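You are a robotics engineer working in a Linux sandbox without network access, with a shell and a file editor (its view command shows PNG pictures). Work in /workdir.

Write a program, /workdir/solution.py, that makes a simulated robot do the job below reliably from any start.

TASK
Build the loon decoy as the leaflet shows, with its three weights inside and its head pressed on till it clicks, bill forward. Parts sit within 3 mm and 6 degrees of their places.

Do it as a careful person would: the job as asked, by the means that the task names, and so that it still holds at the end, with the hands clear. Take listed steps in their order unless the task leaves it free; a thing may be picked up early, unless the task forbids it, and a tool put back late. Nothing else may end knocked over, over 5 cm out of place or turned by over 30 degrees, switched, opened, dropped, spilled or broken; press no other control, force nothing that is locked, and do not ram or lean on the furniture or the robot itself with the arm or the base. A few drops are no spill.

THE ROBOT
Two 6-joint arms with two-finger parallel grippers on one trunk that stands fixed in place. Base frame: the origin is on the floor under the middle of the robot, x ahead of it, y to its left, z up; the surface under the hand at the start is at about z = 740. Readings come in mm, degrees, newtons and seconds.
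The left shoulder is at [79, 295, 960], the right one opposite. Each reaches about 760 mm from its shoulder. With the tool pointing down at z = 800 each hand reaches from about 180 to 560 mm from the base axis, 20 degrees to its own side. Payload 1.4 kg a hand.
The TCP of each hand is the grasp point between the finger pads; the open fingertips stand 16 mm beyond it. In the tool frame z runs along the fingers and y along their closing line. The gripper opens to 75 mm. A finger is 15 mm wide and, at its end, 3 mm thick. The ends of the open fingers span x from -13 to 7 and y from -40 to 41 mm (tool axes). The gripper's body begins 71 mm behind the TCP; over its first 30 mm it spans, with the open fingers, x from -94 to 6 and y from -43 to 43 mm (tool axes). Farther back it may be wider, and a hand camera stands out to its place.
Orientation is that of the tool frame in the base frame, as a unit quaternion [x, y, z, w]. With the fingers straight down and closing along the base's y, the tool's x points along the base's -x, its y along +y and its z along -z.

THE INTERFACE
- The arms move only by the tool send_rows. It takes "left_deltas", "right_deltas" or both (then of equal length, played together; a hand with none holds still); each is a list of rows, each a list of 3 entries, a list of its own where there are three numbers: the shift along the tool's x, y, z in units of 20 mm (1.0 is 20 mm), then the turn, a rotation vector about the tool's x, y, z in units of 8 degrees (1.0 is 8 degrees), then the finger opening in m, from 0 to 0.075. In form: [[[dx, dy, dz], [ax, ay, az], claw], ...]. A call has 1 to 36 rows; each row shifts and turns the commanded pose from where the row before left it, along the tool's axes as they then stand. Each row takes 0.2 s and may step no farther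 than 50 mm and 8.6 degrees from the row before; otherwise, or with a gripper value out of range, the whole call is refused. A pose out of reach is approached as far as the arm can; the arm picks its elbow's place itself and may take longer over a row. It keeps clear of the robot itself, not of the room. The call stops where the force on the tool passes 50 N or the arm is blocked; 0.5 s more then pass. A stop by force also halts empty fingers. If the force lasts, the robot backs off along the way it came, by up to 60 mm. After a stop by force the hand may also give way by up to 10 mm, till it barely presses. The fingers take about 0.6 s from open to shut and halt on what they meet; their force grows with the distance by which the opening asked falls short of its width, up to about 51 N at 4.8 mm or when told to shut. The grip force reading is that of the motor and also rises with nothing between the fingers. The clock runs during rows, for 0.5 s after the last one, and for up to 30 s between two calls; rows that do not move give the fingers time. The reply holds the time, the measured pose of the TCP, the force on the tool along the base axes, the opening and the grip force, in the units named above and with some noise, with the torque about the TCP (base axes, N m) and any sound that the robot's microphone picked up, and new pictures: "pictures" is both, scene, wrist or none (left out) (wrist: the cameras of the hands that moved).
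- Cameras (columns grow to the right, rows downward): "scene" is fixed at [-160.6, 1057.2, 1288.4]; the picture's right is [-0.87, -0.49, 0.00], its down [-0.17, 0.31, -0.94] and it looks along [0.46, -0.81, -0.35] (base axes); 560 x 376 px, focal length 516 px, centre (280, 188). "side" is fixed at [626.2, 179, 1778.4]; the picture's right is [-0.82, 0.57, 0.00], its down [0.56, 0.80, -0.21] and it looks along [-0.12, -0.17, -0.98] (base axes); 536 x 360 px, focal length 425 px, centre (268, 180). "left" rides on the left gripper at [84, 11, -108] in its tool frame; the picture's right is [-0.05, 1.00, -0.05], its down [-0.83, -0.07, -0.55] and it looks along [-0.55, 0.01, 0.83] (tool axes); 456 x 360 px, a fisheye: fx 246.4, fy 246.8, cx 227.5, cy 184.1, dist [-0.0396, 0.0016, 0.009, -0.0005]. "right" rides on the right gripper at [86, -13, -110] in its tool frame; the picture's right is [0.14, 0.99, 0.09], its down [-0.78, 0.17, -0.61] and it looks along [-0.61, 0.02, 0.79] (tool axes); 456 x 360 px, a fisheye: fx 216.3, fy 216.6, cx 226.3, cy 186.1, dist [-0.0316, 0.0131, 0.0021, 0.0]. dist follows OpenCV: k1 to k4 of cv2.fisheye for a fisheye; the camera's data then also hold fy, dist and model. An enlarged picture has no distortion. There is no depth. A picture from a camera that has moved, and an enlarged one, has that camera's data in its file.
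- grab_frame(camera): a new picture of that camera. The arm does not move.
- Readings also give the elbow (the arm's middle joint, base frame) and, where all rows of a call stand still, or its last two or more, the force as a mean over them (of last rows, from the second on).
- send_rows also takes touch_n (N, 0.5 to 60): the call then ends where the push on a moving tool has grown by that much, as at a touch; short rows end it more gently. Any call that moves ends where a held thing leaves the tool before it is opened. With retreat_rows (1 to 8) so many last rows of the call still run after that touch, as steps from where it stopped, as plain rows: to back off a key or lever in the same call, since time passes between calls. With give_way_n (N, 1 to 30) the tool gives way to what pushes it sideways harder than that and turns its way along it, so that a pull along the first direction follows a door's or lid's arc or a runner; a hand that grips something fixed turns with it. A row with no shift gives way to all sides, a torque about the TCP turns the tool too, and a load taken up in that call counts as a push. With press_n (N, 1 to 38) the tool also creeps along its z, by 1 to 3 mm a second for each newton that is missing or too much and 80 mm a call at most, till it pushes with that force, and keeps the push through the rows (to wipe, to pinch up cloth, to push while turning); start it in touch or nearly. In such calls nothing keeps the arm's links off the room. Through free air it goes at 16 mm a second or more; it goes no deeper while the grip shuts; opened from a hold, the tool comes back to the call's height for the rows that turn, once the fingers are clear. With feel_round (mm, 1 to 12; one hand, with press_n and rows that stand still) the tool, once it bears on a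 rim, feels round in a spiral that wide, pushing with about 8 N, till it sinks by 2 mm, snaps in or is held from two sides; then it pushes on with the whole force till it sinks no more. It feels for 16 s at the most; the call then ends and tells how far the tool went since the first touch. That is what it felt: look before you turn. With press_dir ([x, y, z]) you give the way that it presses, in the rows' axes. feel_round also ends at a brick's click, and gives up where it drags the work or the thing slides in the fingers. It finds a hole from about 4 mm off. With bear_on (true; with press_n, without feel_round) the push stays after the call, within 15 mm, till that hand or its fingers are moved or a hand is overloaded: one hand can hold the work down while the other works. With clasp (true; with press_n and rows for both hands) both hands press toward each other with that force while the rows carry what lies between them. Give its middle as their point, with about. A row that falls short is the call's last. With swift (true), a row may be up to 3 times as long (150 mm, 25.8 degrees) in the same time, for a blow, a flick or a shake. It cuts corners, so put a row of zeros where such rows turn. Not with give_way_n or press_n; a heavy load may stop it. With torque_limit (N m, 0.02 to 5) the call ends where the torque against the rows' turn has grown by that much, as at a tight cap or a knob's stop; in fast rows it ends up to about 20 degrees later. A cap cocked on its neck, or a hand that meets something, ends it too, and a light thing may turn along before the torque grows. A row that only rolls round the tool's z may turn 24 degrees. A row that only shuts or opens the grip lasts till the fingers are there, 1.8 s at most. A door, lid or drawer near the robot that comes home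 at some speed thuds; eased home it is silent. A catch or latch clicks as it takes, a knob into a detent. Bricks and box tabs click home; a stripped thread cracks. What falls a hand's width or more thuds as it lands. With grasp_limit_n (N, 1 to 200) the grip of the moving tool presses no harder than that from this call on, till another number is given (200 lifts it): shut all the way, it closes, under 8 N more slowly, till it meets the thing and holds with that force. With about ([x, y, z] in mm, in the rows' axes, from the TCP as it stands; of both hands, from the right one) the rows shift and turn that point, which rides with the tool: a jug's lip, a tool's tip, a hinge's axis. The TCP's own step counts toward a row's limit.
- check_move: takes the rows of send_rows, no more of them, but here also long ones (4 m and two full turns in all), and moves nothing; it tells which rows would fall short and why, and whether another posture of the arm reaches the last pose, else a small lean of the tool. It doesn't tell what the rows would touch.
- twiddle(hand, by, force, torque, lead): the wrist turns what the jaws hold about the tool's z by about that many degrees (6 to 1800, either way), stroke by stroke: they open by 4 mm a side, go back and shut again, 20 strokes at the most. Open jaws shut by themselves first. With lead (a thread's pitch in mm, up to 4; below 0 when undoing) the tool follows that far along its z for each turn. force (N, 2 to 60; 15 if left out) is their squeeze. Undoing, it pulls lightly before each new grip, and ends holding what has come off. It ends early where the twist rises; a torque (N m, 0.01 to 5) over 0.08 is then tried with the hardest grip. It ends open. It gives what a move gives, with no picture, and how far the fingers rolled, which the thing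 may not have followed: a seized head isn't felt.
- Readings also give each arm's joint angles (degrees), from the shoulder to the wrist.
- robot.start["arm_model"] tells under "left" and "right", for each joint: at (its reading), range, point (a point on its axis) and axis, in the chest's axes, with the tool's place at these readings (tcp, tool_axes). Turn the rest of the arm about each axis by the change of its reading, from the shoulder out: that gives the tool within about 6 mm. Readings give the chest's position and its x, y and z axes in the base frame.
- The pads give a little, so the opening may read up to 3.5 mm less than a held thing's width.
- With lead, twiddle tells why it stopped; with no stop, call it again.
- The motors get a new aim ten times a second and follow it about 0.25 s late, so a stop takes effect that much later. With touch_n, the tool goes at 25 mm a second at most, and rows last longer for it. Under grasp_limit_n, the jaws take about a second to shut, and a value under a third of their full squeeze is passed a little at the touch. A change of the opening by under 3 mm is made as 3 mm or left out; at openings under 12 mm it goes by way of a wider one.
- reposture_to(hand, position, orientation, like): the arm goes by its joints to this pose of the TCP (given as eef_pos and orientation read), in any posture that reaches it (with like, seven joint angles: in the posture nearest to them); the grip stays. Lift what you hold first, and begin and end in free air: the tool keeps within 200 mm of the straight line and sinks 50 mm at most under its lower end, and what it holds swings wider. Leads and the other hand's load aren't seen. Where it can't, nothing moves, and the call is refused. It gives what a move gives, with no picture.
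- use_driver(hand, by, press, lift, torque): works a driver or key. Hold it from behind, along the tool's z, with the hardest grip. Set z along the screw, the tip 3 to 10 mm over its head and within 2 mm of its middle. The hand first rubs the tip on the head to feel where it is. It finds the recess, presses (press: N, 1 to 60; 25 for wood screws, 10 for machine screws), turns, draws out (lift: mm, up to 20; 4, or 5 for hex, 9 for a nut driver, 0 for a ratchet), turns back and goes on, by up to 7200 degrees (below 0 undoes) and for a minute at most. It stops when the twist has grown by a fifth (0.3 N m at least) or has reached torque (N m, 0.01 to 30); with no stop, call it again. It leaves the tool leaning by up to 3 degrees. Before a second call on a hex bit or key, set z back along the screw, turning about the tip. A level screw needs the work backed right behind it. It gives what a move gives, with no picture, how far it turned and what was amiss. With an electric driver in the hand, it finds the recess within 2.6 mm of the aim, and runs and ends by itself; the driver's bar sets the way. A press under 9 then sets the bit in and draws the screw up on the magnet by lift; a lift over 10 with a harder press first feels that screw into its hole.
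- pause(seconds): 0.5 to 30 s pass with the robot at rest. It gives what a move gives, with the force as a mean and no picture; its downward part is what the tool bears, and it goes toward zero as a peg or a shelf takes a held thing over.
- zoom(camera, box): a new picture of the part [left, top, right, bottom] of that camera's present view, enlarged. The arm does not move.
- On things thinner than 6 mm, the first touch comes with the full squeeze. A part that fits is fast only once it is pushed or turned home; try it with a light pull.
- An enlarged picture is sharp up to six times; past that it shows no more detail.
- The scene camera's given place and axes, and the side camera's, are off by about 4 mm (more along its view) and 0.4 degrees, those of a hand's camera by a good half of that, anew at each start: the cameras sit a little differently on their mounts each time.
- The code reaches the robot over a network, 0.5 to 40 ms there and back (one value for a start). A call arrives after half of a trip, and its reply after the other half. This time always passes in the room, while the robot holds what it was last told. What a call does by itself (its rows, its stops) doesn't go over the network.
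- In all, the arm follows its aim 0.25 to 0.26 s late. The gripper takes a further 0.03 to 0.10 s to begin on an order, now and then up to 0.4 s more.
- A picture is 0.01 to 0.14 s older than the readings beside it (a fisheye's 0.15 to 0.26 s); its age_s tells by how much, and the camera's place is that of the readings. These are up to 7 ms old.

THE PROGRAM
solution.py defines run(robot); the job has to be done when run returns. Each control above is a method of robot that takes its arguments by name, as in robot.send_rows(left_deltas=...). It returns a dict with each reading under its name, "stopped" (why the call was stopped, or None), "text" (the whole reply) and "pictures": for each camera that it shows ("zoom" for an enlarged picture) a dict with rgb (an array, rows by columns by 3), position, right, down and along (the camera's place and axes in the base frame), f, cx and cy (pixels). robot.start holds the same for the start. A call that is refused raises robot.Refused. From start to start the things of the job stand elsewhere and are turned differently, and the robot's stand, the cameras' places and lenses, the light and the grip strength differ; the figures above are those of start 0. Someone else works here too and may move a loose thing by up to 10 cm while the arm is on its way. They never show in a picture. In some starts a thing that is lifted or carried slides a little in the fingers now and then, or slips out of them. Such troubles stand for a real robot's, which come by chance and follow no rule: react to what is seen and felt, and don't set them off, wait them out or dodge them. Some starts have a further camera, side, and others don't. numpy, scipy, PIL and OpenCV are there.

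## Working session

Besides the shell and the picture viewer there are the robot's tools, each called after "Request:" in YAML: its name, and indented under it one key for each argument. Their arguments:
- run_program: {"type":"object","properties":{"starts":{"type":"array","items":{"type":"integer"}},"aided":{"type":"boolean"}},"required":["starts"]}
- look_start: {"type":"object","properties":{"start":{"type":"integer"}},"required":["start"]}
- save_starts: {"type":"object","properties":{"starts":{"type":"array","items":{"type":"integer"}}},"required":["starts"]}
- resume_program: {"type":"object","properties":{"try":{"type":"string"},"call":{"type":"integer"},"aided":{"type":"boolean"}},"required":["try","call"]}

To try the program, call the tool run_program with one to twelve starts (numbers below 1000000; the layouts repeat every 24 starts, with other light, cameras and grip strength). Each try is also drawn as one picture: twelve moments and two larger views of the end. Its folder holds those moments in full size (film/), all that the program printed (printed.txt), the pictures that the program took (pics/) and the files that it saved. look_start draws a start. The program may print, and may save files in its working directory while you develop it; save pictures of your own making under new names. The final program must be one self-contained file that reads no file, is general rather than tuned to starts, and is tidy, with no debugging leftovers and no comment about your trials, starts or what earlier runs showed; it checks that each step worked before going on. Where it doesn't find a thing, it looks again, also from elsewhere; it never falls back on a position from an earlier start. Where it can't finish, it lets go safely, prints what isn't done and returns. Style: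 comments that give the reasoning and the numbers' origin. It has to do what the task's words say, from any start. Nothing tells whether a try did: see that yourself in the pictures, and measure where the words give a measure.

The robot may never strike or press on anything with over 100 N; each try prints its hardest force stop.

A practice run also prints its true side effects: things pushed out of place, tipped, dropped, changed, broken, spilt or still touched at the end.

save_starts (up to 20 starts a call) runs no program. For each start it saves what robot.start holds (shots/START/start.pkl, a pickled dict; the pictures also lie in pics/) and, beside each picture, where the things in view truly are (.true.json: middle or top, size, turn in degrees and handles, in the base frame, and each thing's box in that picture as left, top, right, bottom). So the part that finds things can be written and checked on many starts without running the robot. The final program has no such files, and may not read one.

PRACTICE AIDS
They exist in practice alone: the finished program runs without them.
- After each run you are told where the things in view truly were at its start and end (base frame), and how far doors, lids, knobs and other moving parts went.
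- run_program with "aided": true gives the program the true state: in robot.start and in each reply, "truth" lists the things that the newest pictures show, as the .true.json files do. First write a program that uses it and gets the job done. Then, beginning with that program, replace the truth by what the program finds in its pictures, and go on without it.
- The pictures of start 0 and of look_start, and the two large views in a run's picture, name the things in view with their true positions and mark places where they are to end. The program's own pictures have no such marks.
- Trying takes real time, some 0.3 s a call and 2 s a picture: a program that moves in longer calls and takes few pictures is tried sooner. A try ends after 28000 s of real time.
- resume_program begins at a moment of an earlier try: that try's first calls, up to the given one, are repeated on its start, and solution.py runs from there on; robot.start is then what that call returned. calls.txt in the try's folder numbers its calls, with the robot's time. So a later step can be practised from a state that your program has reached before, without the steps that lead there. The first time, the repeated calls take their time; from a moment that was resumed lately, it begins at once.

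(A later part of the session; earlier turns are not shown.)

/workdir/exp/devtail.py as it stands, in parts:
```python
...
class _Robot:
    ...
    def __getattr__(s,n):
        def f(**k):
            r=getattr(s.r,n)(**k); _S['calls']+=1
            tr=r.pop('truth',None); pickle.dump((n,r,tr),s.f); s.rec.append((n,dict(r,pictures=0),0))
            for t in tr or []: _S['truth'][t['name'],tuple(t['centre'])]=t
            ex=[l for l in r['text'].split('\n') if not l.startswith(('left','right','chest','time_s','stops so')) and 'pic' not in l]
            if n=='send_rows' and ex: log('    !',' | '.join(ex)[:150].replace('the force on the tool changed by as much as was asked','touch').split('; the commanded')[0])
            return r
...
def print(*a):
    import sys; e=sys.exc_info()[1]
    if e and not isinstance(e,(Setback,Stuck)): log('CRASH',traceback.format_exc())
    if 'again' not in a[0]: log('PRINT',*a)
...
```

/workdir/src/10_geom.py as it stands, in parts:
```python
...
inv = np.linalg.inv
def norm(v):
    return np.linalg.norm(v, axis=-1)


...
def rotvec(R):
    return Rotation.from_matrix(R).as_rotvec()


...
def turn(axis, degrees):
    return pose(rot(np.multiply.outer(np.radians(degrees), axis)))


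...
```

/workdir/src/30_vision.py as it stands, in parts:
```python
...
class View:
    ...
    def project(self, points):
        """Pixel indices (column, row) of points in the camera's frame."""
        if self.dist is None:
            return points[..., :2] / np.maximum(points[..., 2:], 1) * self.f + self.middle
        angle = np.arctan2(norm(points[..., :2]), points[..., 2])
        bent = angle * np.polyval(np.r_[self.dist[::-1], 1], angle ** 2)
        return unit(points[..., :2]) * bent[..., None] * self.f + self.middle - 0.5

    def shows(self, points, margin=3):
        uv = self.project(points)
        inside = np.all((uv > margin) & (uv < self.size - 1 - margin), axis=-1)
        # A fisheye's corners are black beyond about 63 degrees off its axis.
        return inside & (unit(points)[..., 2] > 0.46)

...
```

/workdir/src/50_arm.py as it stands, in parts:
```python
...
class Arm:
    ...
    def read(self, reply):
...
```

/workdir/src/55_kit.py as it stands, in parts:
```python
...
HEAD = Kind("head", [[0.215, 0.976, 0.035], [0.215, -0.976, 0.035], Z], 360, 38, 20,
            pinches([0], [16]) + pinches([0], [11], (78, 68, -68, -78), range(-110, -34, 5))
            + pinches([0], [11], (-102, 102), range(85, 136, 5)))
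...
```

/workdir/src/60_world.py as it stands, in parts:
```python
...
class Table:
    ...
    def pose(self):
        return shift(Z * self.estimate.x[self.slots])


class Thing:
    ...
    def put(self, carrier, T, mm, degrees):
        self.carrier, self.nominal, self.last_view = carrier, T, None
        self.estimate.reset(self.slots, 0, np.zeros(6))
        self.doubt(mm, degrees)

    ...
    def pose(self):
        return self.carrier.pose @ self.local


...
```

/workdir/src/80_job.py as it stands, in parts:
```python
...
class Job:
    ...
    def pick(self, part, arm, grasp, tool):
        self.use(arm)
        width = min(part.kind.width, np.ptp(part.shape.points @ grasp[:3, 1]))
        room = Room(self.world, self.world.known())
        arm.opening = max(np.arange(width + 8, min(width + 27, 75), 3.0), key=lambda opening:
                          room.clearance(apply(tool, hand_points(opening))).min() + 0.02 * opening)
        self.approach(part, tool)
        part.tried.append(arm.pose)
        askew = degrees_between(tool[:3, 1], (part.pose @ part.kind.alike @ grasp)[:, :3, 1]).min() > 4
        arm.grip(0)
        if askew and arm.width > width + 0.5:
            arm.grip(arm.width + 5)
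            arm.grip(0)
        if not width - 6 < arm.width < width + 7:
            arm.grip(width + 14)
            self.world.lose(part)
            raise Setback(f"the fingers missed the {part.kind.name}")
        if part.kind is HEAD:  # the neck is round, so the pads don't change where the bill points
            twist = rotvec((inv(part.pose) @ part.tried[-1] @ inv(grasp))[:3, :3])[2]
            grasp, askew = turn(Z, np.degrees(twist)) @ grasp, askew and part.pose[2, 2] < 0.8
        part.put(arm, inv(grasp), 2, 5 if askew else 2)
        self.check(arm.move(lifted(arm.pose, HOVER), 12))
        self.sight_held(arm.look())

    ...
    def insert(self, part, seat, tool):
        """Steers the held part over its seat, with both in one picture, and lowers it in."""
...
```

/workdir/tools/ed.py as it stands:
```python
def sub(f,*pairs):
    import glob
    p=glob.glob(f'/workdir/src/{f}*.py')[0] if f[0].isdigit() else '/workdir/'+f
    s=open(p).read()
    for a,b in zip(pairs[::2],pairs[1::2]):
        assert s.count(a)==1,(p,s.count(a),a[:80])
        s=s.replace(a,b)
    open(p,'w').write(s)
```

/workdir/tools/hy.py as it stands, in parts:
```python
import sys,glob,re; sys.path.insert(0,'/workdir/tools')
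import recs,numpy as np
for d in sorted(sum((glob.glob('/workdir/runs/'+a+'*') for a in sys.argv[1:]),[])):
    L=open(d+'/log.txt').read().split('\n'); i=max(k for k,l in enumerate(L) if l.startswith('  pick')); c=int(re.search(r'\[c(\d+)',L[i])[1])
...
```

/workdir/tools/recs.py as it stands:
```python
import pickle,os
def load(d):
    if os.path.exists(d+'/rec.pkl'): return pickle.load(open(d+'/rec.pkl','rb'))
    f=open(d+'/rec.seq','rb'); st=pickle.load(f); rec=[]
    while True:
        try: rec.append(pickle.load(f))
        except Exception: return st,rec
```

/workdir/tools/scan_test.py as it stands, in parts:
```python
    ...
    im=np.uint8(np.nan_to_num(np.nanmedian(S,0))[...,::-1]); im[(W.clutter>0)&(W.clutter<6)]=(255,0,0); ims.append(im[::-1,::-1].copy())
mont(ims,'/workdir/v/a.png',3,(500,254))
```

```bash
cd /workdir && python3 - <<'E'
exec(open('tools/ed.py').read())
sub('80','''        if part.kind is HEAD:  # the neck is round, so the pads don't change where the bill points
            twist = rotvec((inv(part.pose) @ part.tried[-1] @ inv(grasp))[:3, :3])[2]
            grasp, askew = turn(Z, np.degrees(twist)) @ grasp, askew and part.pose[2, 2] < 0.8
        part.put(arm, inv(grasp), 2, 5 if askew else 2)
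''','''        doubt = 5 if askew else 2
        if part.kind is HEAD:  # the neck is round, so the pads don't change where the bill points
            twist = rotvec((inv(part.pose) @ part.tried[-1] @ inv(grasp))[:3, :3])[2]
            grasp, doubt = turn(Z, np.degrees(twist)) @ grasp, 1 if part.pose[2, 2] > 0.8 else doubt
        part.put(arm, inv(grasp), 2, doubt)
''')
E
ls -t v | head -80 | tr '\n' ' '; ls exp tools | tr '\n' ' '; ls runs | cut -c1-3 | uniq -c | tr '\n' ' '; ls runs/001* runs/002* | head -30
```

```text
a.png a227.jpg cov.png a201.jpg a215.jpg a.jpg b.png fit_finger.png fit_head.png fit_tail.png fit_back.png fit_wing.png fit_hull.png fit_collar.png fit_weight.png side1.png side0.png scene1.png scene0.png exp: armerr.pkl base0.py collect.py devtail.py e1.py e2.py kin.py old.py reach.py reach2.py shape_back.json shape_collar.json shape_finger.json shape_head.json shape_hull.json shape_tail.json shape_weight.json shape_wing.json sol_017.py stuck1.py  tools: __pycache__ armerr.py armerr2.py at.py calls.py conf.py dev.py ed.py finds.py helds.py hull_test.py hulls.py hullsup.py hy.py inserts.py layouts.py lg.sh mem.py mont.py moved.py plan_test.py plat.py press.py recs.py replay.py s.sh scan_test.py search_test.py shapefit.py slides.py slips.py slips2.py smoke.py stick.py sum.py summ.py summ2.py tip.sh tr.py trav.py       8 007       2 015       2 016       4 017       6 018       1 019       6 020       1 021       6 022       6 023       6 024       3 025       6 026       4 027       4 028       4 029      12 030      10 031       1 032       1 033       1 034       1 035       1 036       1 037       1 038       4 039      10 040       1 041       1 042       1 043      10 044      11 045 ls: cannot access 'runs/001*': No such file or directory
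ls: cannot access 'runs/002*': No such file or directory
```

```bash
cd /workdir && cat > tools/leaf.py <<'E'
# rectified views of the decoy's leaflet from recorded hand pictures
import sys,glob; sys.path.insert(0,'/workdir/tools')
import recs,numpy as np,cv2
G={}; exec(''.join(open(f).read() for f in sorted(glob.glob('/workdir/src/[1-3]*.py'))),G)
out=[]
for d in sorted(sum((glob.glob('/workdir/runs/'+a+'*') for a in sys.argv[1:]),[]))[:12]:
    st,rec=recs.load(d); best=None
    for n,r,t in rec:
        lf=[x for x in t or [] if 'decoy leaflet' in x['name']]
        if not lf or n=='zoom': continue
        for c,p in r['pictures'].items():
            v=G['View'](p); T=G['shift'](lf[0]['centre'])@G['turn'](G['Z'],lf[0]['yaw'])
            P=np.linalg.inv(v.pose)@T; a=np.radians(55)
            u,w=np.meshgrid(np.linspace(-170,170,460),np.linspace(170,-170,400))
            pts=G['apply'](P,np.stack([u,w*np.cos(a),w*np.sin(a)],-1))
            sc=v.shows(pts[::20,::20]).mean()**4*abs(G['unit'](P[:3,3])@(P[:3,:3]@[0,-np.sin(a),np.cos(a)]))/np.linalg.norm(P[:3,3])*(1 if v.project(P[:3,3])[1]<190 or abs(v.project(P[:3,3])[0]-228)>130 else .3)
            if best is None or sc>best[0]: best=(sc,v,pts)
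    if best:
        uv=best[1].project(best[2]).astype(np.float32); im=cv2.remap(np.ascontiguousarray(best[1].picture['rgb'][:,:,::-1]),uv[...,0],uv[...,1],cv2.INTER_CUBIC)
        cv2.putText(im,d[-3:],(5,20),0,.7,(0,0,255),2); out.append(im)
out+=[0*out[0]]*(-len(out)%4)
cv2.imwrite('/workdir/v/a.png',np.vstack([np.hstack(out[i:i+4]) for i in range(0,len(out),4)]))
E
python3 tools/leaf.py 045
```

```text
(no output)
```

View /workdir/v/a.png

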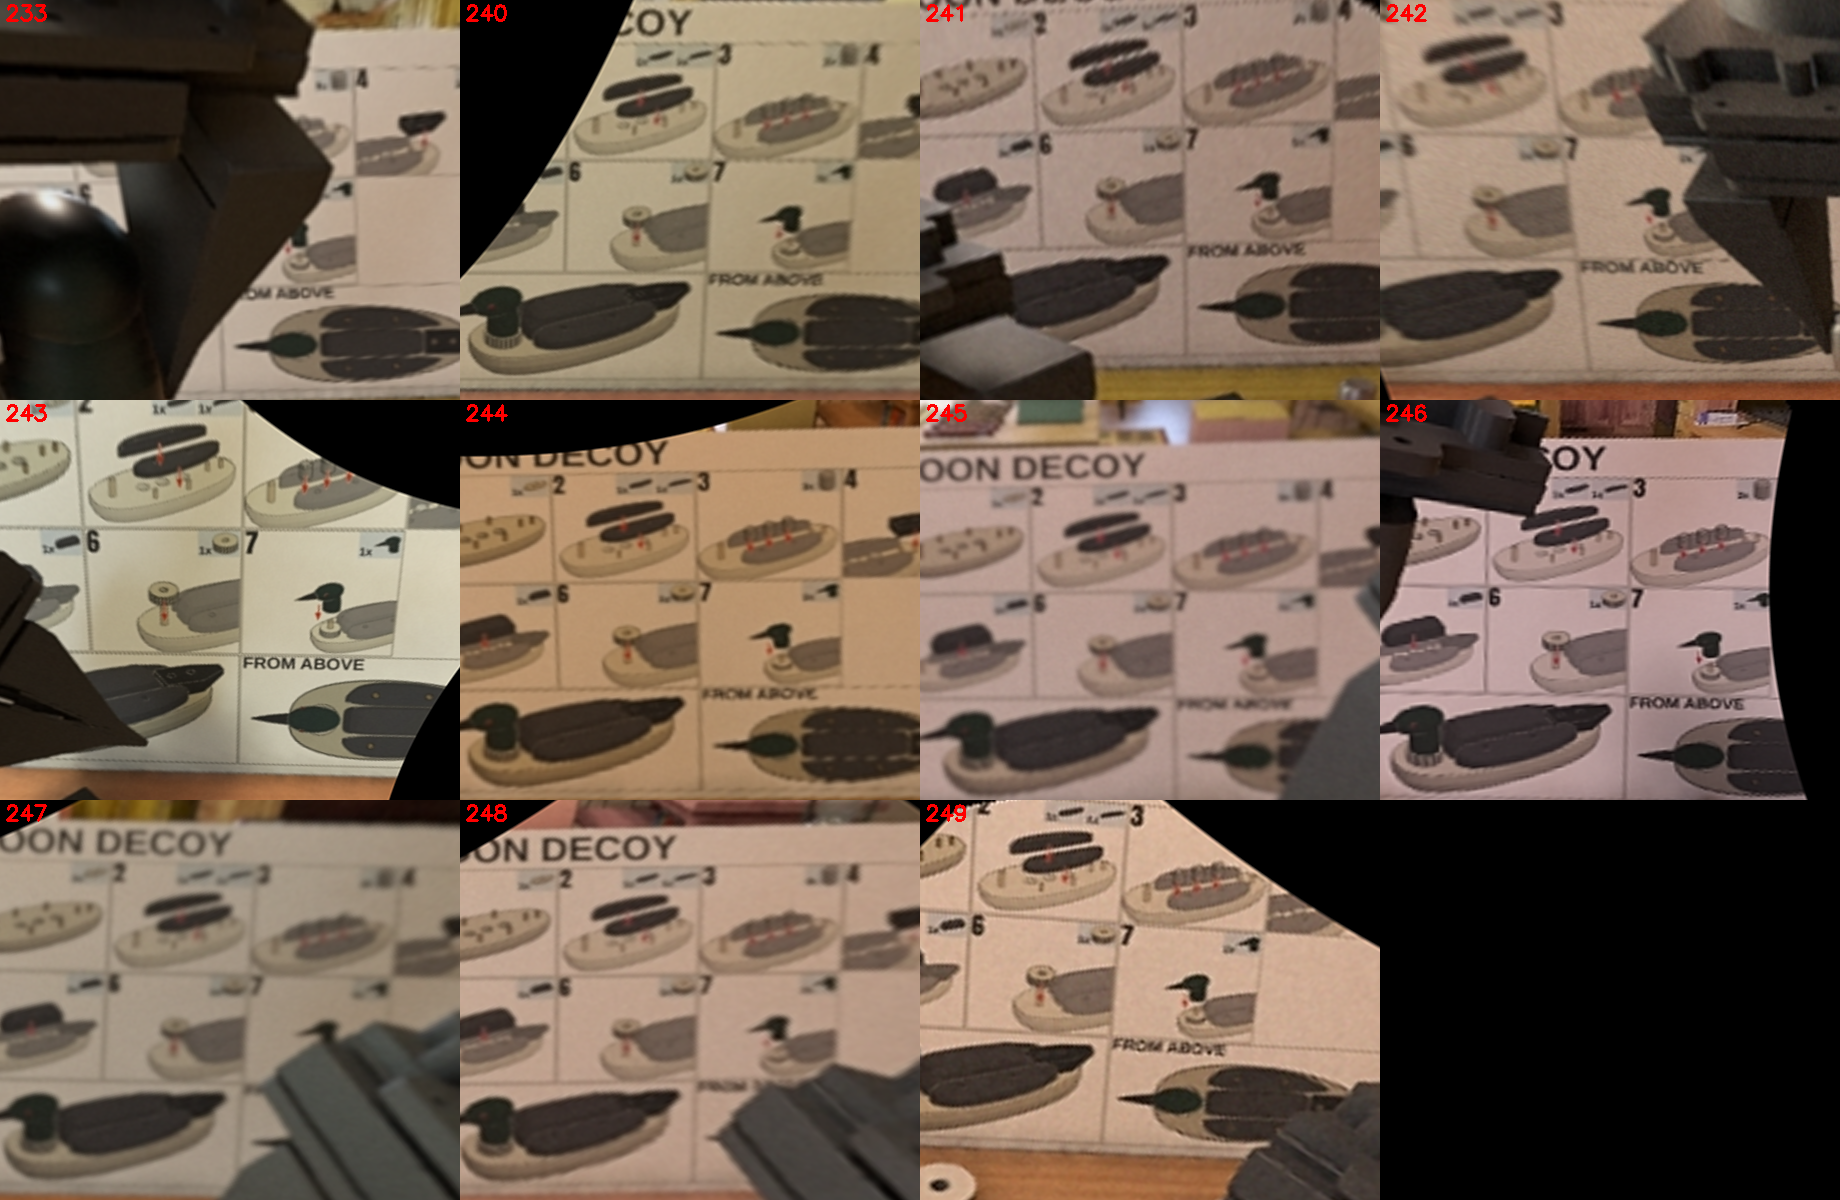

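```bash
cd /workdir && cp -r src /tmp/src_045 && cat src/20_shapes.py src/30_vision.py; awk 'length>100{c++} END{print c}' src/*.py; which pyflakes flake8 black pycodestyle ruff
```

```text
# ---------------------------------------------------------------------------
# Shapes: convex solids, whose outlines show in a picture, and rims (edges on a face).
# ---------------------------------------------------------------------------
# How the inside of an edge looks against its outside.
DARK, CHECKED, PALE, SHADED, STEEL = range(5)


class Solid:
    """Its outline is known well enough to be traced only above the height known_from."""

    def __init__(self, points, tone, known_from=-np.inf):
        self.points, self.tone, self.known_from = np.asarray(points, float), tone, known_from
        self.traced = self.points[:, 2].max() > known_from
        self.planes = np.unique(ConvexHull(self.points).equations.round(4), axis=0)
        self.centre = (self.points.min(0) + self.points.max(0)) / 2
        self.radius = norm(self.points - self.centre).max()

    def outline(self, eye):
        """Indices of the points on the outline seen from eye, clockwise in the picture."""
        ahead = unit(self.centre - eye)
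        right = unit(np.cross(ahead, X if abs(ahead[0]) < 0.8 else Y))
        q = (self.points - eye) @ np.array([right, np.cross(ahead, right), ahead]).T
        flat = 1000 * q[:, :2] / np.maximum(q[:, 2:], 1)
        return cv2.convexHull(flat.astype(np.float32), returnPoints=False)[:, 0]

    def entry(self, eye, rays, grow):
        """Distance at which unit rays from eye enter the solid grown by some mm; inf on a miss."""
        out = np.full(len(rays), np.inf)
        near = norm(np.cross(rays, self.centre - eye)) < self.radius + grow
        if near.any():
            rate = rays[near] @ self.planes[:, :3].T
            t = (grow - self.planes @ np.r_[eye, 1]) / np.where(rate == 0, 1e-9, rate)
            first = np.where(rate < 0, t, 0).max(1)
            out[near] = np.where(first < np.where(rate >= 0, t, np.inf).min(1), first, np.inf)
        return out

    def distance(self, points):
        """About how far points lie outside the solid; below zero inside."""
        return (points @ self.planes[:, :3].T + self.planes[:, 3]).max(-1)


class Rim:
    known_from = -np.inf

    def __init__(self, points, tone, normal=Z):
        self.points, self.tone, self.normal = np.asarray(points, float), tone, normal

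    def outline(self, eye):
        """As Solid.outline; a rim seen at a grazing angle or from behind has none."""
        sight = unit(eye - self.points.mean(0))
        if dot(sight, self.normal) < 0.25:
            return np.zeros(0, int)
        winding = np.cross(self.points, np.roll(self.points, -1, 0)).sum(0)
        return np.arange(len(self.points))[::-1 if dot(winding, sight) > 0 else 1]


class Shape:
    """A thing's solids and rims; its true edges lie within tolerance mm of theirs.

    An assembly of parts has gaps up to some mm wide that are too dark to show an edge.
    """

    def __init__(self, solids, rims=(), tolerance=0.45, gaps=0):
        self.solids, self.rims, self.tolerance, self.gaps = list(solids), list(rims), tolerance, gaps
        self.points = np.vstack([s.points for s in self.solids])
        self.centre = (self.points.min(0) + self.points.max(0)) / 2
        self.radius = norm(self.points - self.centre).max()

    def moved(self, T):
        return Shape([Solid(apply(T, s.points), s.tone, s.known_from) for s in self.solids],
                     [Rim(apply(T, r.points), r.tone, unit(T[:3, :3] @ r.normal))
                      for r in self.rims])

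    def __add__(self, other):
        return Shape(self.solids + other.solids, self.rims + other.rims, tolerance=0.8, gaps=4)


def circle(r, z, x=0.0, y=0.0, n=24):
    a = np.arange(n) * 2 * np.pi / n
    return np.c_[x + r * np.cos(a), y + r * np.sin(a), np.full(n, float(z))]


def lathe(profile, x=0.0, y=0.0, n=24):
    """Points of an upright turned body, from (radius, height) pairs."""
    return np.vstack([circle(r, z, x, y, n) for r, z in profile])


def oval(z, length, width, power, taper=0.0, n=48):
    """A superellipse with these half axes, narrower toward +x by taper."""
    c, s, _ = circle(1, 0, n=n).T
    x = np.sign(c) * np.abs(c) ** (2 / power)
    y = np.sign(s) * np.abs(s) ** (2 / power) * (1 - taper * x)
    return np.c_[length * x, width * y, np.full(n, float(z))]


def box(xs, ys, zs):
    return np.array(list(itertools.product(xs, ys, zs)), float)


# The kit's dimensions, measured from enlarged pictures of its parts. In each part's frame x runs
# aft and z up from the face on which it is to sit.
DECK = 41.0
WELLS = (-36.0, 2.0, 40.0)
WELL_DEPTH = 12.8
NECK = -95.0


def make_hull():
    deck = oval(DECK, 134.9, 56.7, 2.34, 0.13)
    belly = [oval(z, a, b, 2.34, 0.13) for z, a, b in ((0, 95, 41), (12, 124, 52), (25, 133, 55))]
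    small = [(4, DECK), (4, DECK + 15.8), (2.3, DECK + 17.8)]
    pegs = [lathe(small, x, y, 12) for x, y in
            ((-30, 36.6), (-30, -36.6), (35, 36.6), (35, -36.6), (87, 0), (112, 0))]
    pegs.append(lathe([(5.9, DECK), (5.9, DECK + 33.4), (3.6, DECK + 36)], NECK, 0, 16))
    body = Solid(np.vstack(belly + [deck]), PALE, DECK - 0.5)
    return Shape([body] + [Solid(peg, SHADED) for peg in pegs],
                 [Rim(circle(11.4, DECK, x), SHADED) for x in WELLS])


def make_wing(side):
    """side is the sign of y on the curved edge; the flat edge faces the hull's middle."""
    x, y = np.array([(-80.5, 3.1), (-80.5, 8.7), (-79, 13.7), (-74, 19.6), (-66, 26.4), (-55, 29.4),
                     (-40, 31.8), (-22, 32), (0, 31.1), (20, 28.7), (40, 25.2), (60, 18),
                     (72, 12.2), (81.7, 4.7), (81.7, 2.6), (70, 1.5), (50, 0), (-55, 0),
                     (-70, 1.2)]).T
    layers = [np.c_[x * long + aft, side * (y * wide - 16.5), np.full(len(x), z)]
              for z, long, aft, wide in ((0, 1, 0, 1), (14.3, 1, 0, 1), (19.9, 0.97, -0.2, 0.88),
                                         (24.3, 0.85, -1.7, 0.56))]
    return Shape([Solid(np.vstack(layers), CHECKED)],
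                 [Rim(circle(4.4, 24.1, hole, -2.9 * side), SHADED) for hole in (-44.9, 20.1)])


def make_back():
    layers = ((0, 68.8, 20.6), (20.2, 68.8, 20.6), (35, 59.7, 20.8), (41, 50.9, 17.9),
              (45.1, 37.6, 12))
    return Shape([Solid(np.vstack([oval(*layer, 6.5) for layer in layers]), CHECKED)])


def make_tail():
    sections = ((-36.8, 18.45, 0.9, 22.3), (-35.9, 19.35, 0, 23.2), (9.2, 19.35, 0, 18.8),
                (40.5, 6.2, 11.5, 19.8), (41.4, 5.3, 12.4, 18.9))
    points = [box([x], [a - w, w - a], [low + b, high - b])
              for x, w, low, high in sections for a, b in ((0, 0.9), (0.9, 0))]
    return Shape([Solid(np.vstack(points), DARK)],
                 [Rim(circle(4.45, 22.7, -23.2), SHADED), Rim(circle(4.45, 21.4, 1.8), SHADED)])


def make_head():
    a = np.radians(np.arange(-80, 81, 16))
    skull = lathe(zip(np.cos(a), np.sin(a)), n=20)[:, ::-1] * [33.4, 19, 19.7] + [-8.9, 0, 50.2]
    bill = lathe([(9.1, -34), (5.9, -60), (1.1, -86.7)], n=12)[:, ::-1] + [0, 0, 47.9]
    neck = lathe([(19.1, 0), (19.1, 20.3), (15.3, 48)], n=32)
    return Shape([Solid(p, DARK) for p in (neck, skull, bill)], [Rim(circle(6.5, 0), SHADED, -Z)])


SHAPES = {
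    "hull": make_hull(), "wing+": make_wing(1), "wing-": make_wing(-1), "back": make_back(),
    "tail": make_tail(), "head": make_head(),
    "weight": Shape([Solid(lathe([(8.5, 0), (11, 2.5), (11, 24.3), (8.5, 27)]), STEEL)],
                    [Rim(circle(8.5, 27), STEEL), Rim(circle(8.5, 0), STEEL, -Z)]),
    "collar": Shape([Solid(lathe([(22.6, 0), (22.6, 16)], n=36), STEEL)],
                    [Rim(circle(22.6, 16, n=36), PALE), Rim(circle(6.45, 16), SHADED)]),
    "dowel": Shape([Solid(lathe([(9.5, 0), (9.5, 48)]), DARK),
                    Solid(lathe([(4.5, 48), (4.5, 60)], n=12), PALE, np.inf)], tolerance=0.8),
}


# The room that is left round a dowel.
BERTH = Shape([Solid(lathe([(18, 0), (18, 68)], n=12), DARK)])
# The plate of the robot's stand, which overhangs the table, with 8 mm to spare (base frame).
STAND = Shape([Solid(box((-200, 168), (-443, 443), (807, 868)), DARK)])

# Sections of the finger on the tool's +y side, from its tip: z, x from, x to, y from, y to.
FINGER = ((14.6, -3.9, 6.9, 0, 2.3), (1, -15.8, 7, 0, 4.3), (-23.6, -37.7, 7.5, 1.35, 9.9),
          (-52, -58, 9.8, 2, 25), (-62, -94, 9.8, 2, 27))


@functools.lru_cache(None)
def fingers(opening):
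    """Both fingers in the tool's frame. Only their lower halves are known well enough to trace."""
    solids = []
    for side in (1, -1):
        sections = [box((x0, x1), (opening / 2 + y0, opening / 2 + y1), [z]) * [1, side, 1]
                    for z, x0, x1, y0, y1 in FINGER]
        solids += [Solid(np.vstack(sections[i:i + 2]), DARK, -23.5) for i in range(4)]
    return Shape(solids + [Solid(box((-94, 6), (-50, 50), (-170, -60)), DARK, 0)])


def hand_points(opening):
    """Points on the hand and its camera, in the tool's frame, to keep clear of things."""
    table = np.array(FINGER)
    points = []
    for z in (16, 11, 6, 1, -5, -11, -17, -24, -33, -42, -52):
        _, x0, x1, y0, y1 = (np.interp(-z, -table[:, 0], column) for column in table.T)
        xs = np.linspace(x0, x1, int((x1 - x0) / 11) + 2)
        points.append(box(xs, opening / 2 + np.array([y0, y1]), [z]))
    points.append(box((-94, -76), opening / 2 + np.array([2, 25]), [-54]))
    points.append(box(np.linspace(-90, 6, 6), (10, 30, 50), [-66]))
    points.append(box([-90], (10, 30, 50), [-92]))
    points.append(box((78, 106), (0, 25), (-102, -130)))
    points.append([(43, 0, -50), (64, 0, -80)])  # the camera's line of sight
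    points.append(box((-80, -44, -8), (0, 36), (-120, -190)))
    points = np.vstack(points)
    return np.vstack([points, points * [1, -1, 1]])


# ---------------------------------------------------------------------------
# Fitting a shape to a picture. Poses here are in the camera's frame.
# ---------------------------------------------------------------------------
BORDER = 64  # pixels of padding round a map of slopes


class View:
    """A picture with its camera."""

    def __init__(self, picture):
        self.picture = picture
        self.rgb = cv2.GaussianBlur(np.asarray(picture["rgb"], np.float32), (0, 0), 0.7)
        self.size = np.array(self.rgb.shape[1::-1])
        axes = np.array([picture["right"], picture["down"], picture["along"]]).T
        self.pose = pose(rot(rotvec(axes)), picture["position"])
        self.f = np.array([picture["f"], picture.get("fy", picture["f"])])
        self.middle = np.array([picture["cx"], picture["cy"]])
        self.dist = picture["dist"] if picture.get("model") == "fisheye" else None

    def project(self, points):
        """Pixel indices (column, row) of points in the camera's frame."""
        if self.dist is None:
            return points[..., :2] / np.maximum(points[..., 2:], 1) * self.f + self.middle
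        angle = np.arctan2(norm(points[..., :2]), points[..., 2])
        bent = angle * np.polyval(np.r_[self.dist[::-1], 1], angle ** 2)
        return unit(points[..., :2]) * bent[..., None] * self.f + self.middle - 0.5

    def shows(self, points, margin=3):
        uv = self.project(points)
        inside = np.all((uv > margin) & (uv < self.size - 1 - margin), axis=-1)
        # A fisheye's corners are black beyond about 63 degrees off its axis.
        return inside & (unit(points)[..., 2] > 0.46)

    def scale(self, point):
        """Pixels per mm at a point in the camera's frame."""
        return self.f[0] / (max(point[2], 1) if self.dist is None else norm(point))

    def sample(self, image, points):
        """The values that an image of this view has at a grid of points."""
        return cv2.remap(image, self.project(points).astype(np.float32), None, cv2.INTER_LINEAR,
                         borderMode=cv2.BORDER_REPLICATE)

    def cover(self, others):
        """A mask of the pixels that shapes hide, given as (shape, pose), and of the corners."""
        rim = self.project(circle(1.9, 1, n=72))
        mask = cv2.fillPoly(np.ones(self.size[::-1], np.uint8), [rim.astype(np.int32)], 0)
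        for shape, T in others:
            for solid in shape.solids:
                loop = apply(T, solid.points[solid.outline(inv(T)[:3, 3])])
                loop = np.linspace(loop, np.roll(loop, -1, 0), 12, axis=1).reshape(-1, 3)
                if unit(loop)[:, 2].min() > -0.8 and loop[:, 2].max() > 0:
                    cv2.fillPoly(mask, [np.rint(self.project(loop)).astype(np.int32)], 1)
        return cv2.dilate(mask, np.ones((7, 7), np.uint8))

    def without(self, others):
        """This view with those shapes painted over in the colours round them."""
        rgb = cv2.inpaint(np.uint8(self.picture["rgb"]), self.cover(others), 3, cv2.INPAINT_TELEA)
        return View(dict(self.picture, rgb=rgb))

    def pattern(self):
        """The fine pattern of light and dark, which a change of lighting leaves much the same."""
        light = np.log(self.rgb.sum(-1) + 24)
        return light - cv2.GaussianBlur(light, (0, 0), 5)

    @functools.lru_cache(2)  # these maps are large
    def slopes(self, shrink, spots):
        """Relative colour gradients of the shrunk picture, as it is and without its light spots."""
        small = cv2.resize(self.rgb, None, fx=shrink, fy=shrink, interpolation=cv2.INTER_AREA)
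        disc = cv2.getStructuringElement(cv2.MORPH_ELLIPSE, (spots, spots))
        both = []
        for image in (small, cv2.morphologyEx(small, cv2.MORPH_OPEN, disc)):
            image = cv2.GaussianBlur(image, (0, 0), 0.8)
            level = 3.2 * (cv2.dilate(image, np.ones((5, 5), np.uint8)) + 12)
            both.append(np.stack([cv2.Sobel(image, -1, *d) / level for d in ((1, 0), (0, 1))], 2))
        return np.pad(both, [(0, 0)] + [(BORDER, BORDER)] * 2 + [(0, 0)] * 2)


class Trace:
    """Samples along those edges of a shape that should be visible, with their picture normals.

    others lists (shape, pose) of the things that may hide them or stand behind them.
    """

    def __init__(self, view, shape, T, others=(), pixels=3.0):
        eye = inv(T)[:3, 3]
        self.scale = view.scale(apply(T, shape.centre))
        self.spacing = pixels / self.scale
        lines = [s for s in shape.solids if s.traced] + shape.rims
        points, ahead, owner = [], [], []
        for k, line in enumerate(lines):
            loop = line.points[line.outline(eye)]
            if len(loop):
                loop = np.vstack([loop, loop[:1]])
                seen = unit(loop - eye) * norm(shape.centre - eye)
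                run = np.r_[0, np.cumsum(norm(np.diff(seen, axis=0)))]
                at = np.arange(self.spacing / 2, run[-1], self.spacing)
                for store, where in ((points, at), (ahead, at + 0.02 * self.spacing)):
                    store.append(np.array([np.interp(where, run, c) for c in loop.T]).T)
                owner += [k] * len(at)
        self.points, self.owner = np.vstack(points), np.array(owner, int)
        self.tone = np.array([line.tone for line in lines])[self.owner]
        seen = apply(T, self.points)
        self.uv = view.project(seen)
        along = unit(view.project(apply(T, np.vstack(ahead))) - self.uv)
        self.normal = np.c_[along[:, 1], -along[:, 0]]

        # An edge is of no use where it is hidden, or dark and next to something dark.
        rays, depth = unit(seen), norm(seen)
        self.visible = self.points[:, 2] > np.array([line.known_from for line in lines])[self.owner]
        for other, pose_, grow in [(shape, T, -0.1)] + [(s, P, 1.2) for s, P in others]:
            other_eye, other_rays = inv(pose_)[:3, 3], rays @ pose_[:3, :3]
            for solid in other.solids:
                test = self.owner != (lines.index(solid) if grow < 0 and solid.traced else -1)
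                entry = np.full(len(rays), np.inf)
                entry[test] = solid.entry(other_eye, other_rays[test], grow)
                self.visible &= entry > depth - 2.5
                if solid.tone in (DARK, CHECKED):
                    if shape.gaps:
                        entry[test] = solid.entry(other_eye, other_rays[test], shape.gaps)
                    self.visible &= np.isinf(entry) | (self.tone > CHECKED)
            if grow < 0:
                self.whole = max(self.visible.sum(), 1)
        self.visible &= view.shows(seen)

    def responses(self, view, reach):
        """Edge contrast along each sample's normal, in half pixels out to +-reach."""
        offsets = np.arange(-2 * reach - 2, 2 * reach + 3) / 2
        at = (self.uv[:, None] + self.normal[:, None] * offsets[:, None]).astype(np.float32)
        ribbon = cv2.remap(view.rgb, at, None, cv2.INTER_LINEAR, borderMode=cv2.BORDER_REPLICATE)
        # White checks and stripes are under 9 mm long: wipe them out along the edge.
        for k in np.unique(self.owner[self.tone == CHECKED]):
            rows = self.owner == k
            size = int(10 / self.spacing) + 1
            ribbon[rows] = ndimage.grey_opening(ribbon[rows], size=(size, 1, 1), mode="wrap")
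        change = ribbon[:, 4:] - ribbon[:, :-4]
        level = ndimage.maximum_filter1d(ribbon, 15, axis=1)[:, 2:-2] + 12
        response = np.zeros(change.shape[:2])
        for tone in np.unique(self.tone):
            response[self.tone == tone] = contrast((change / level)[self.tone == tone], tone)
        return offsets[2:-2], response


def contrast(change, tone):
    """Edge strength (1 is a clear edge) from the relative outward change of red, green, blue.

    Dark parts stand out from wood and hull in red. The pale ones stand out from wood in blue,
    or in red where they are in shadow. Steel mirrors its surroundings, so any change counts.
    """
    if tone == STEEL:
        return norm(change) / 0.2
    if tone in (DARK, CHECKED):
        return change[..., 0] / 0.25
    if tone == PALE:
        return np.maximum(change[..., 2] / -0.15, change[..., 0] / 0.3)
    return change[..., 2] / 0.15


class Fit:
    """A shape's pose from the edges within mm of T's, with a prior (mean, covariance of a step).

    support is the share of the visible edge that was found, shown the share of the whole edge
    that is visible, and weight the information that the picture gives about a step from pose.
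    """

    def __init__(self, view, shape, T, prior, others, mm):
        mean, stiffness = prior[0], inv(prior[1])
        self.pose, self.support, self.shown, self.weight = T, 0.0, 0.0, np.zeros((6, 6))
        widest = np.clip(mm * view.scale(apply(T, shape.centre)), 4, 30)
        for reach in np.rint(np.geomspace(widest, 1.8, int(1.6 * np.log2(widest)))):
            trace = self.trace = Trace(view, shape, self.pose, others)
            use = trace.visible
            if use.sum() < 10:
                self.support, self.found = 0.0, np.zeros(use.sum())
                return
            offset, strength = peaks(*trace.responses(view, reach))
            offset, strength = offset[use], np.clip(strength[use], 0, 1) ** 2
            points, uv, normal = trace.points[use], trace.uv[use], trace.normal[use]

            def across(P):
                return dot(view.project(apply(P, points)) - uv, normal)

            J = np.array([across(nudged(self.pose, 1e-4 * e, shape.centre))
                          for e in np.eye(6)]).T / 1e-4
            # Each sample pulls toward the edges near it; "near" shrinks from round to round.
            for sigma in np.geomspace(reach / 2, max(reach / 5, 0.5), 5):
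                miss = offset - across(self.pose)[:, None]
                pull = strength * np.exp(-0.5 * (miss / sigma) ** 2)
                pull /= pull.sum(1, keepdims=True) + 0.15
                # Neighbouring samples err together, so each counts as good to 2 sigma only.
                self.weight = (J.T * pull.sum(1)) @ J / (2 * sigma) ** 2
                push = J.T @ dot(pull, miss) / (2 * sigma) ** 2
                push += stiffness @ step_between(self.pose, mean, shape.centre)
                step = np.linalg.solve(self.weight + stiffness, push)
                self.pose = nudged(self.pose, step, shape.centre)
            miss = offset - across(self.pose)[:, None]
            close = np.abs(miss) < max(0.9, shape.tolerance * trace.scale)
            self.found = (np.clip(4 * strength, 0, 1) * close).max(1)
            self.support, self.shown = self.found.mean(), use.sum() / trace.whole


def peaks(offsets, response, count=4):
    """Places and heights of the highest local maxima of each row."""
    before, here, after = response[:, :-2], response[:, 1:-1], response[:, 2:]
    height = np.where((here > before) & (here >= after) & (here > 0), here, 0)
    place = offsets[1:-1] + 0.25 * np.clip(
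        (after - before) / np.maximum(2 * here - before - after, 1e-6), -1, 1)
    best = np.argsort(-height, axis=1)[:, :count]
    return np.take_along_axis(place, best, 1), np.take_along_axis(height, best, 1)


def slide(view, shape, guesses, mm, others=()):
    """Slides each guessed pose up to mm across the picture to where its edges match best.

    Returns (score, pose) pairs, best first. The picture is shrunk so that the search is coarse.
    """
    centre = apply(guesses[0], shape.centre)
    scale = view.scale(centre)
    shrink = 1.5 ** min(0, round(np.log(np.clip(28 / shape.radius, 0.42, 1.3) / scale) / 0.4))
    n = min(int(mm * scale * shrink) + 1, BORDER - 1)
    windows = sliding_window_view(view.slopes(shrink, int(10 * scale * shrink) | 1),
                                  (2 * n + 1, 2 * n + 1), axis=(1, 2))
    nearness = 1 - 0.05 * (np.mgrid[-n:n + 1, -n:n + 1] ** 2).sum(0) / n ** 2
    sideways = np.linalg.svd(centre[None])[2][1:]
    per_mm = view.project(centre + sideways) - view.project(centre)
    out = []
    for T in guesses:
        trace = Trace(view, shape, T, others, pixels=3 / shrink)
        score = np.zeros(nearness.shape)
        for tone in np.unique(trace.tone[trace.visible]):
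            use = trace.visible & (trace.tone == tone)
            u, v = np.rint((trace.uv[use] + 0.5) * shrink - 0.5).astype(int).T + BORDER - n
            dx, dy = windows[int(tone == CHECKED), v, u].transpose(1, 0, 3, 4, 2)
            nx, ny = trace.normal[use].T.astype(np.float32)[:, :, None, None, None]
            across, along = contrast(dx * nx + dy * ny, tone), contrast(dy * nx - dx * ny, tone)
            score += np.clip(across - np.abs(along), 0, 1).sum(0)
        score *= nearness / max(trace.visible.sum(), 0.4 * trace.whole)
        row, column = np.unravel_index(score.argmax(), score.shape)
        move = np.linalg.solve(per_mm.T, (np.array([column, row]) - n) / shrink) @ sideways
        out.append((score.max(), shift(move) @ T))
    return best_first(out)


def best_first(scored):
    return sorted(scored, key=lambda pair: -pair[0])


22which: no pyflakes in (/usr/local/sbin:/usr/local/bin:/usr/sbin:/usr/bin:/sbin:/bin)
which: no flake8 in (/usr/local/sbin:/usr/local/bin:/usr/sbin:/usr/bin:/sbin:/bin)
which: no black in (/usr/local/sbin:/usr/local/bin:/usr/sbin:/usr/bin:/sbin:/bin)
which: no pycodestyle in (/usr/local/sbin:/usr/local/bin:/usr/sbin:/usr/bin:/sbin:/bin)
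which: no ruff in (/usr/local/sbin:/usr/local/bin:/usr/sbin:/usr/bin:/sbin:/bin)
```

```bash
cd /workdir && python3 - <<'E'
import json,glob,collections
S=collections.defaultdict(collections.Counter)
for f in glob.glob('shots/*/pics/*.true.json'):
    j=json.load(open(f)); j=j if isinstance(j,list) else j.get('things',j)
    for t in j:
        if 'reel' not in t['name'] and 'size' in t: S[t['name']][tuple(t['size'])]+=1
for k,v in S.items(): print(k,v.most_common(4),len(v))
E
awk 'length>100{print FILENAME":"FNR": "$0}' src/*.py
```

```text
decoy hull [((269.0, 114.0, 77.0), 176)] 1
decoy wing [((163.0, 33.0, 24.0), 352)] 1
ballast weight [((22.0, 22.0, 27.0), 528)] 1
decoy back [((137.0, 41.0, 45.0), 176)] 1
decoy tail [((79.0, 39.0, 24.0), 176)] 1
striped collar [((45.0, 45.0, 16.0), 176)] 1
decoy head [((111.0, 39.0, 69.0), 176)] 1
pegged disc [((108.0, 108.0, 30.0), 12)] 1
axle spacer [((26.0, 26.0, 14.0), 8)] 1
decoy leaflet [((420.0, 193.0, 265.0), 4)] 1
src/20_shapes.py:64:         self.solids, self.rims, self.tolerance, self.gaps = list(solids), list(rims), tolerance, gaps
src/40_chain.py:42:         cosine = (dot(line, line) - dot(upper, upper) - dot(fore, fore)) / 2 / norm(upper) / norm(fore)
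src/60_world.py:64:             guesses = mean @ shift(shape.centre) @ turn(axis, np.array(turns)) @ shift(-shape.centre)
src/60_world.py:129:         return hand + [(STAND, eye)] + [(thing.shape, eye @ thing.pose) for thing in self.known(but)]
src/60_world.py:225:         """Takes a candidate for the thing if an enlarged picture shows it lying one of these ways."""
src/60_world.py:305:             if thing.carrier is self.table and distance < 520 and self.visible(arm, view, thing, 0.7, 45):
src/70_plan.py:20:     return 40 * under_chin(kind, T, tools)[..., None] * unit(back * [1, 1, 0.3]) + 36 * tipped * back
src/70_plan.py:81:             R = rot(np.radians(yaw) * Z) @ rot(np.radians(roll * along + pitch * across).reshape(-1, 3))
src/70_plan.py:119: LEANING = [(0, 0, pitch, 0.35 * abs(pitch), abs(pitch) ** 3 / 12) for pitch in (0, -5, 5, -7.5, 7.5)]
src/70_plan.py:156:         cost, tools = self.letting_go(arm, self.seat, grasps, EXACT if self.kind is HEAD else EARLY, 6)
src/70_plan.py:197:         costs, tools = zip(*(self.taking(arm, self.part.pose, departures) for arm in self.world.arms))
src/70_plan.py:201:             costs += 15 * np.maximum(1 - norm((tools - tried)[..., :3, :] / [1, 1, 1, 40]).max(-1), 0)
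src/70_plan.py:274:         whole, run_ups, ways = Room(self.world, self.world.known()), np.array([[15], [25], [35]]), []
src/70_plan.py:298:     decoy, room, rest = world.decoy, Room(world, world.known()), Room(world, world.known(world.decoy))
src/70_plan.py:313:         for way, angle in itertools.product(circle(length, 0, n=12 if length else 1), (0, -0.5, 0.5)):
src/70_plan.py:315:             swept = placed(np.array([towed(share * step) for share in np.linspace(0, 1, 9)]), outline)
src/80_job.py:89:                   @ shift(distance * Z) @ turn(Z, yaws - toward) @ turn(X, aside) @ turn(Y, 20) @ DOWN)
src/80_job.py:117:         """A part of this kind. A lost one is sought where it was, then all over from other sides."""
src/80_job.py:126:                 return min(found, key=lambda part: part.carrier is self.table)  # first one under way
src/80_job.py:174:         askew = degrees_between(tool[:3, 1], (part.pose @ part.kind.alike @ grasp)[:, :3, 1]).min() > 4
src/80_job.py:319:             if norm((arm.pose - goal)[:2, 3]) > 2:  # the hand gave way and may have turned the decoy
src/80_job.py:392:         """Shoves a part that no hand can take or, if that looks poor, tows the decoy away from it."""
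```

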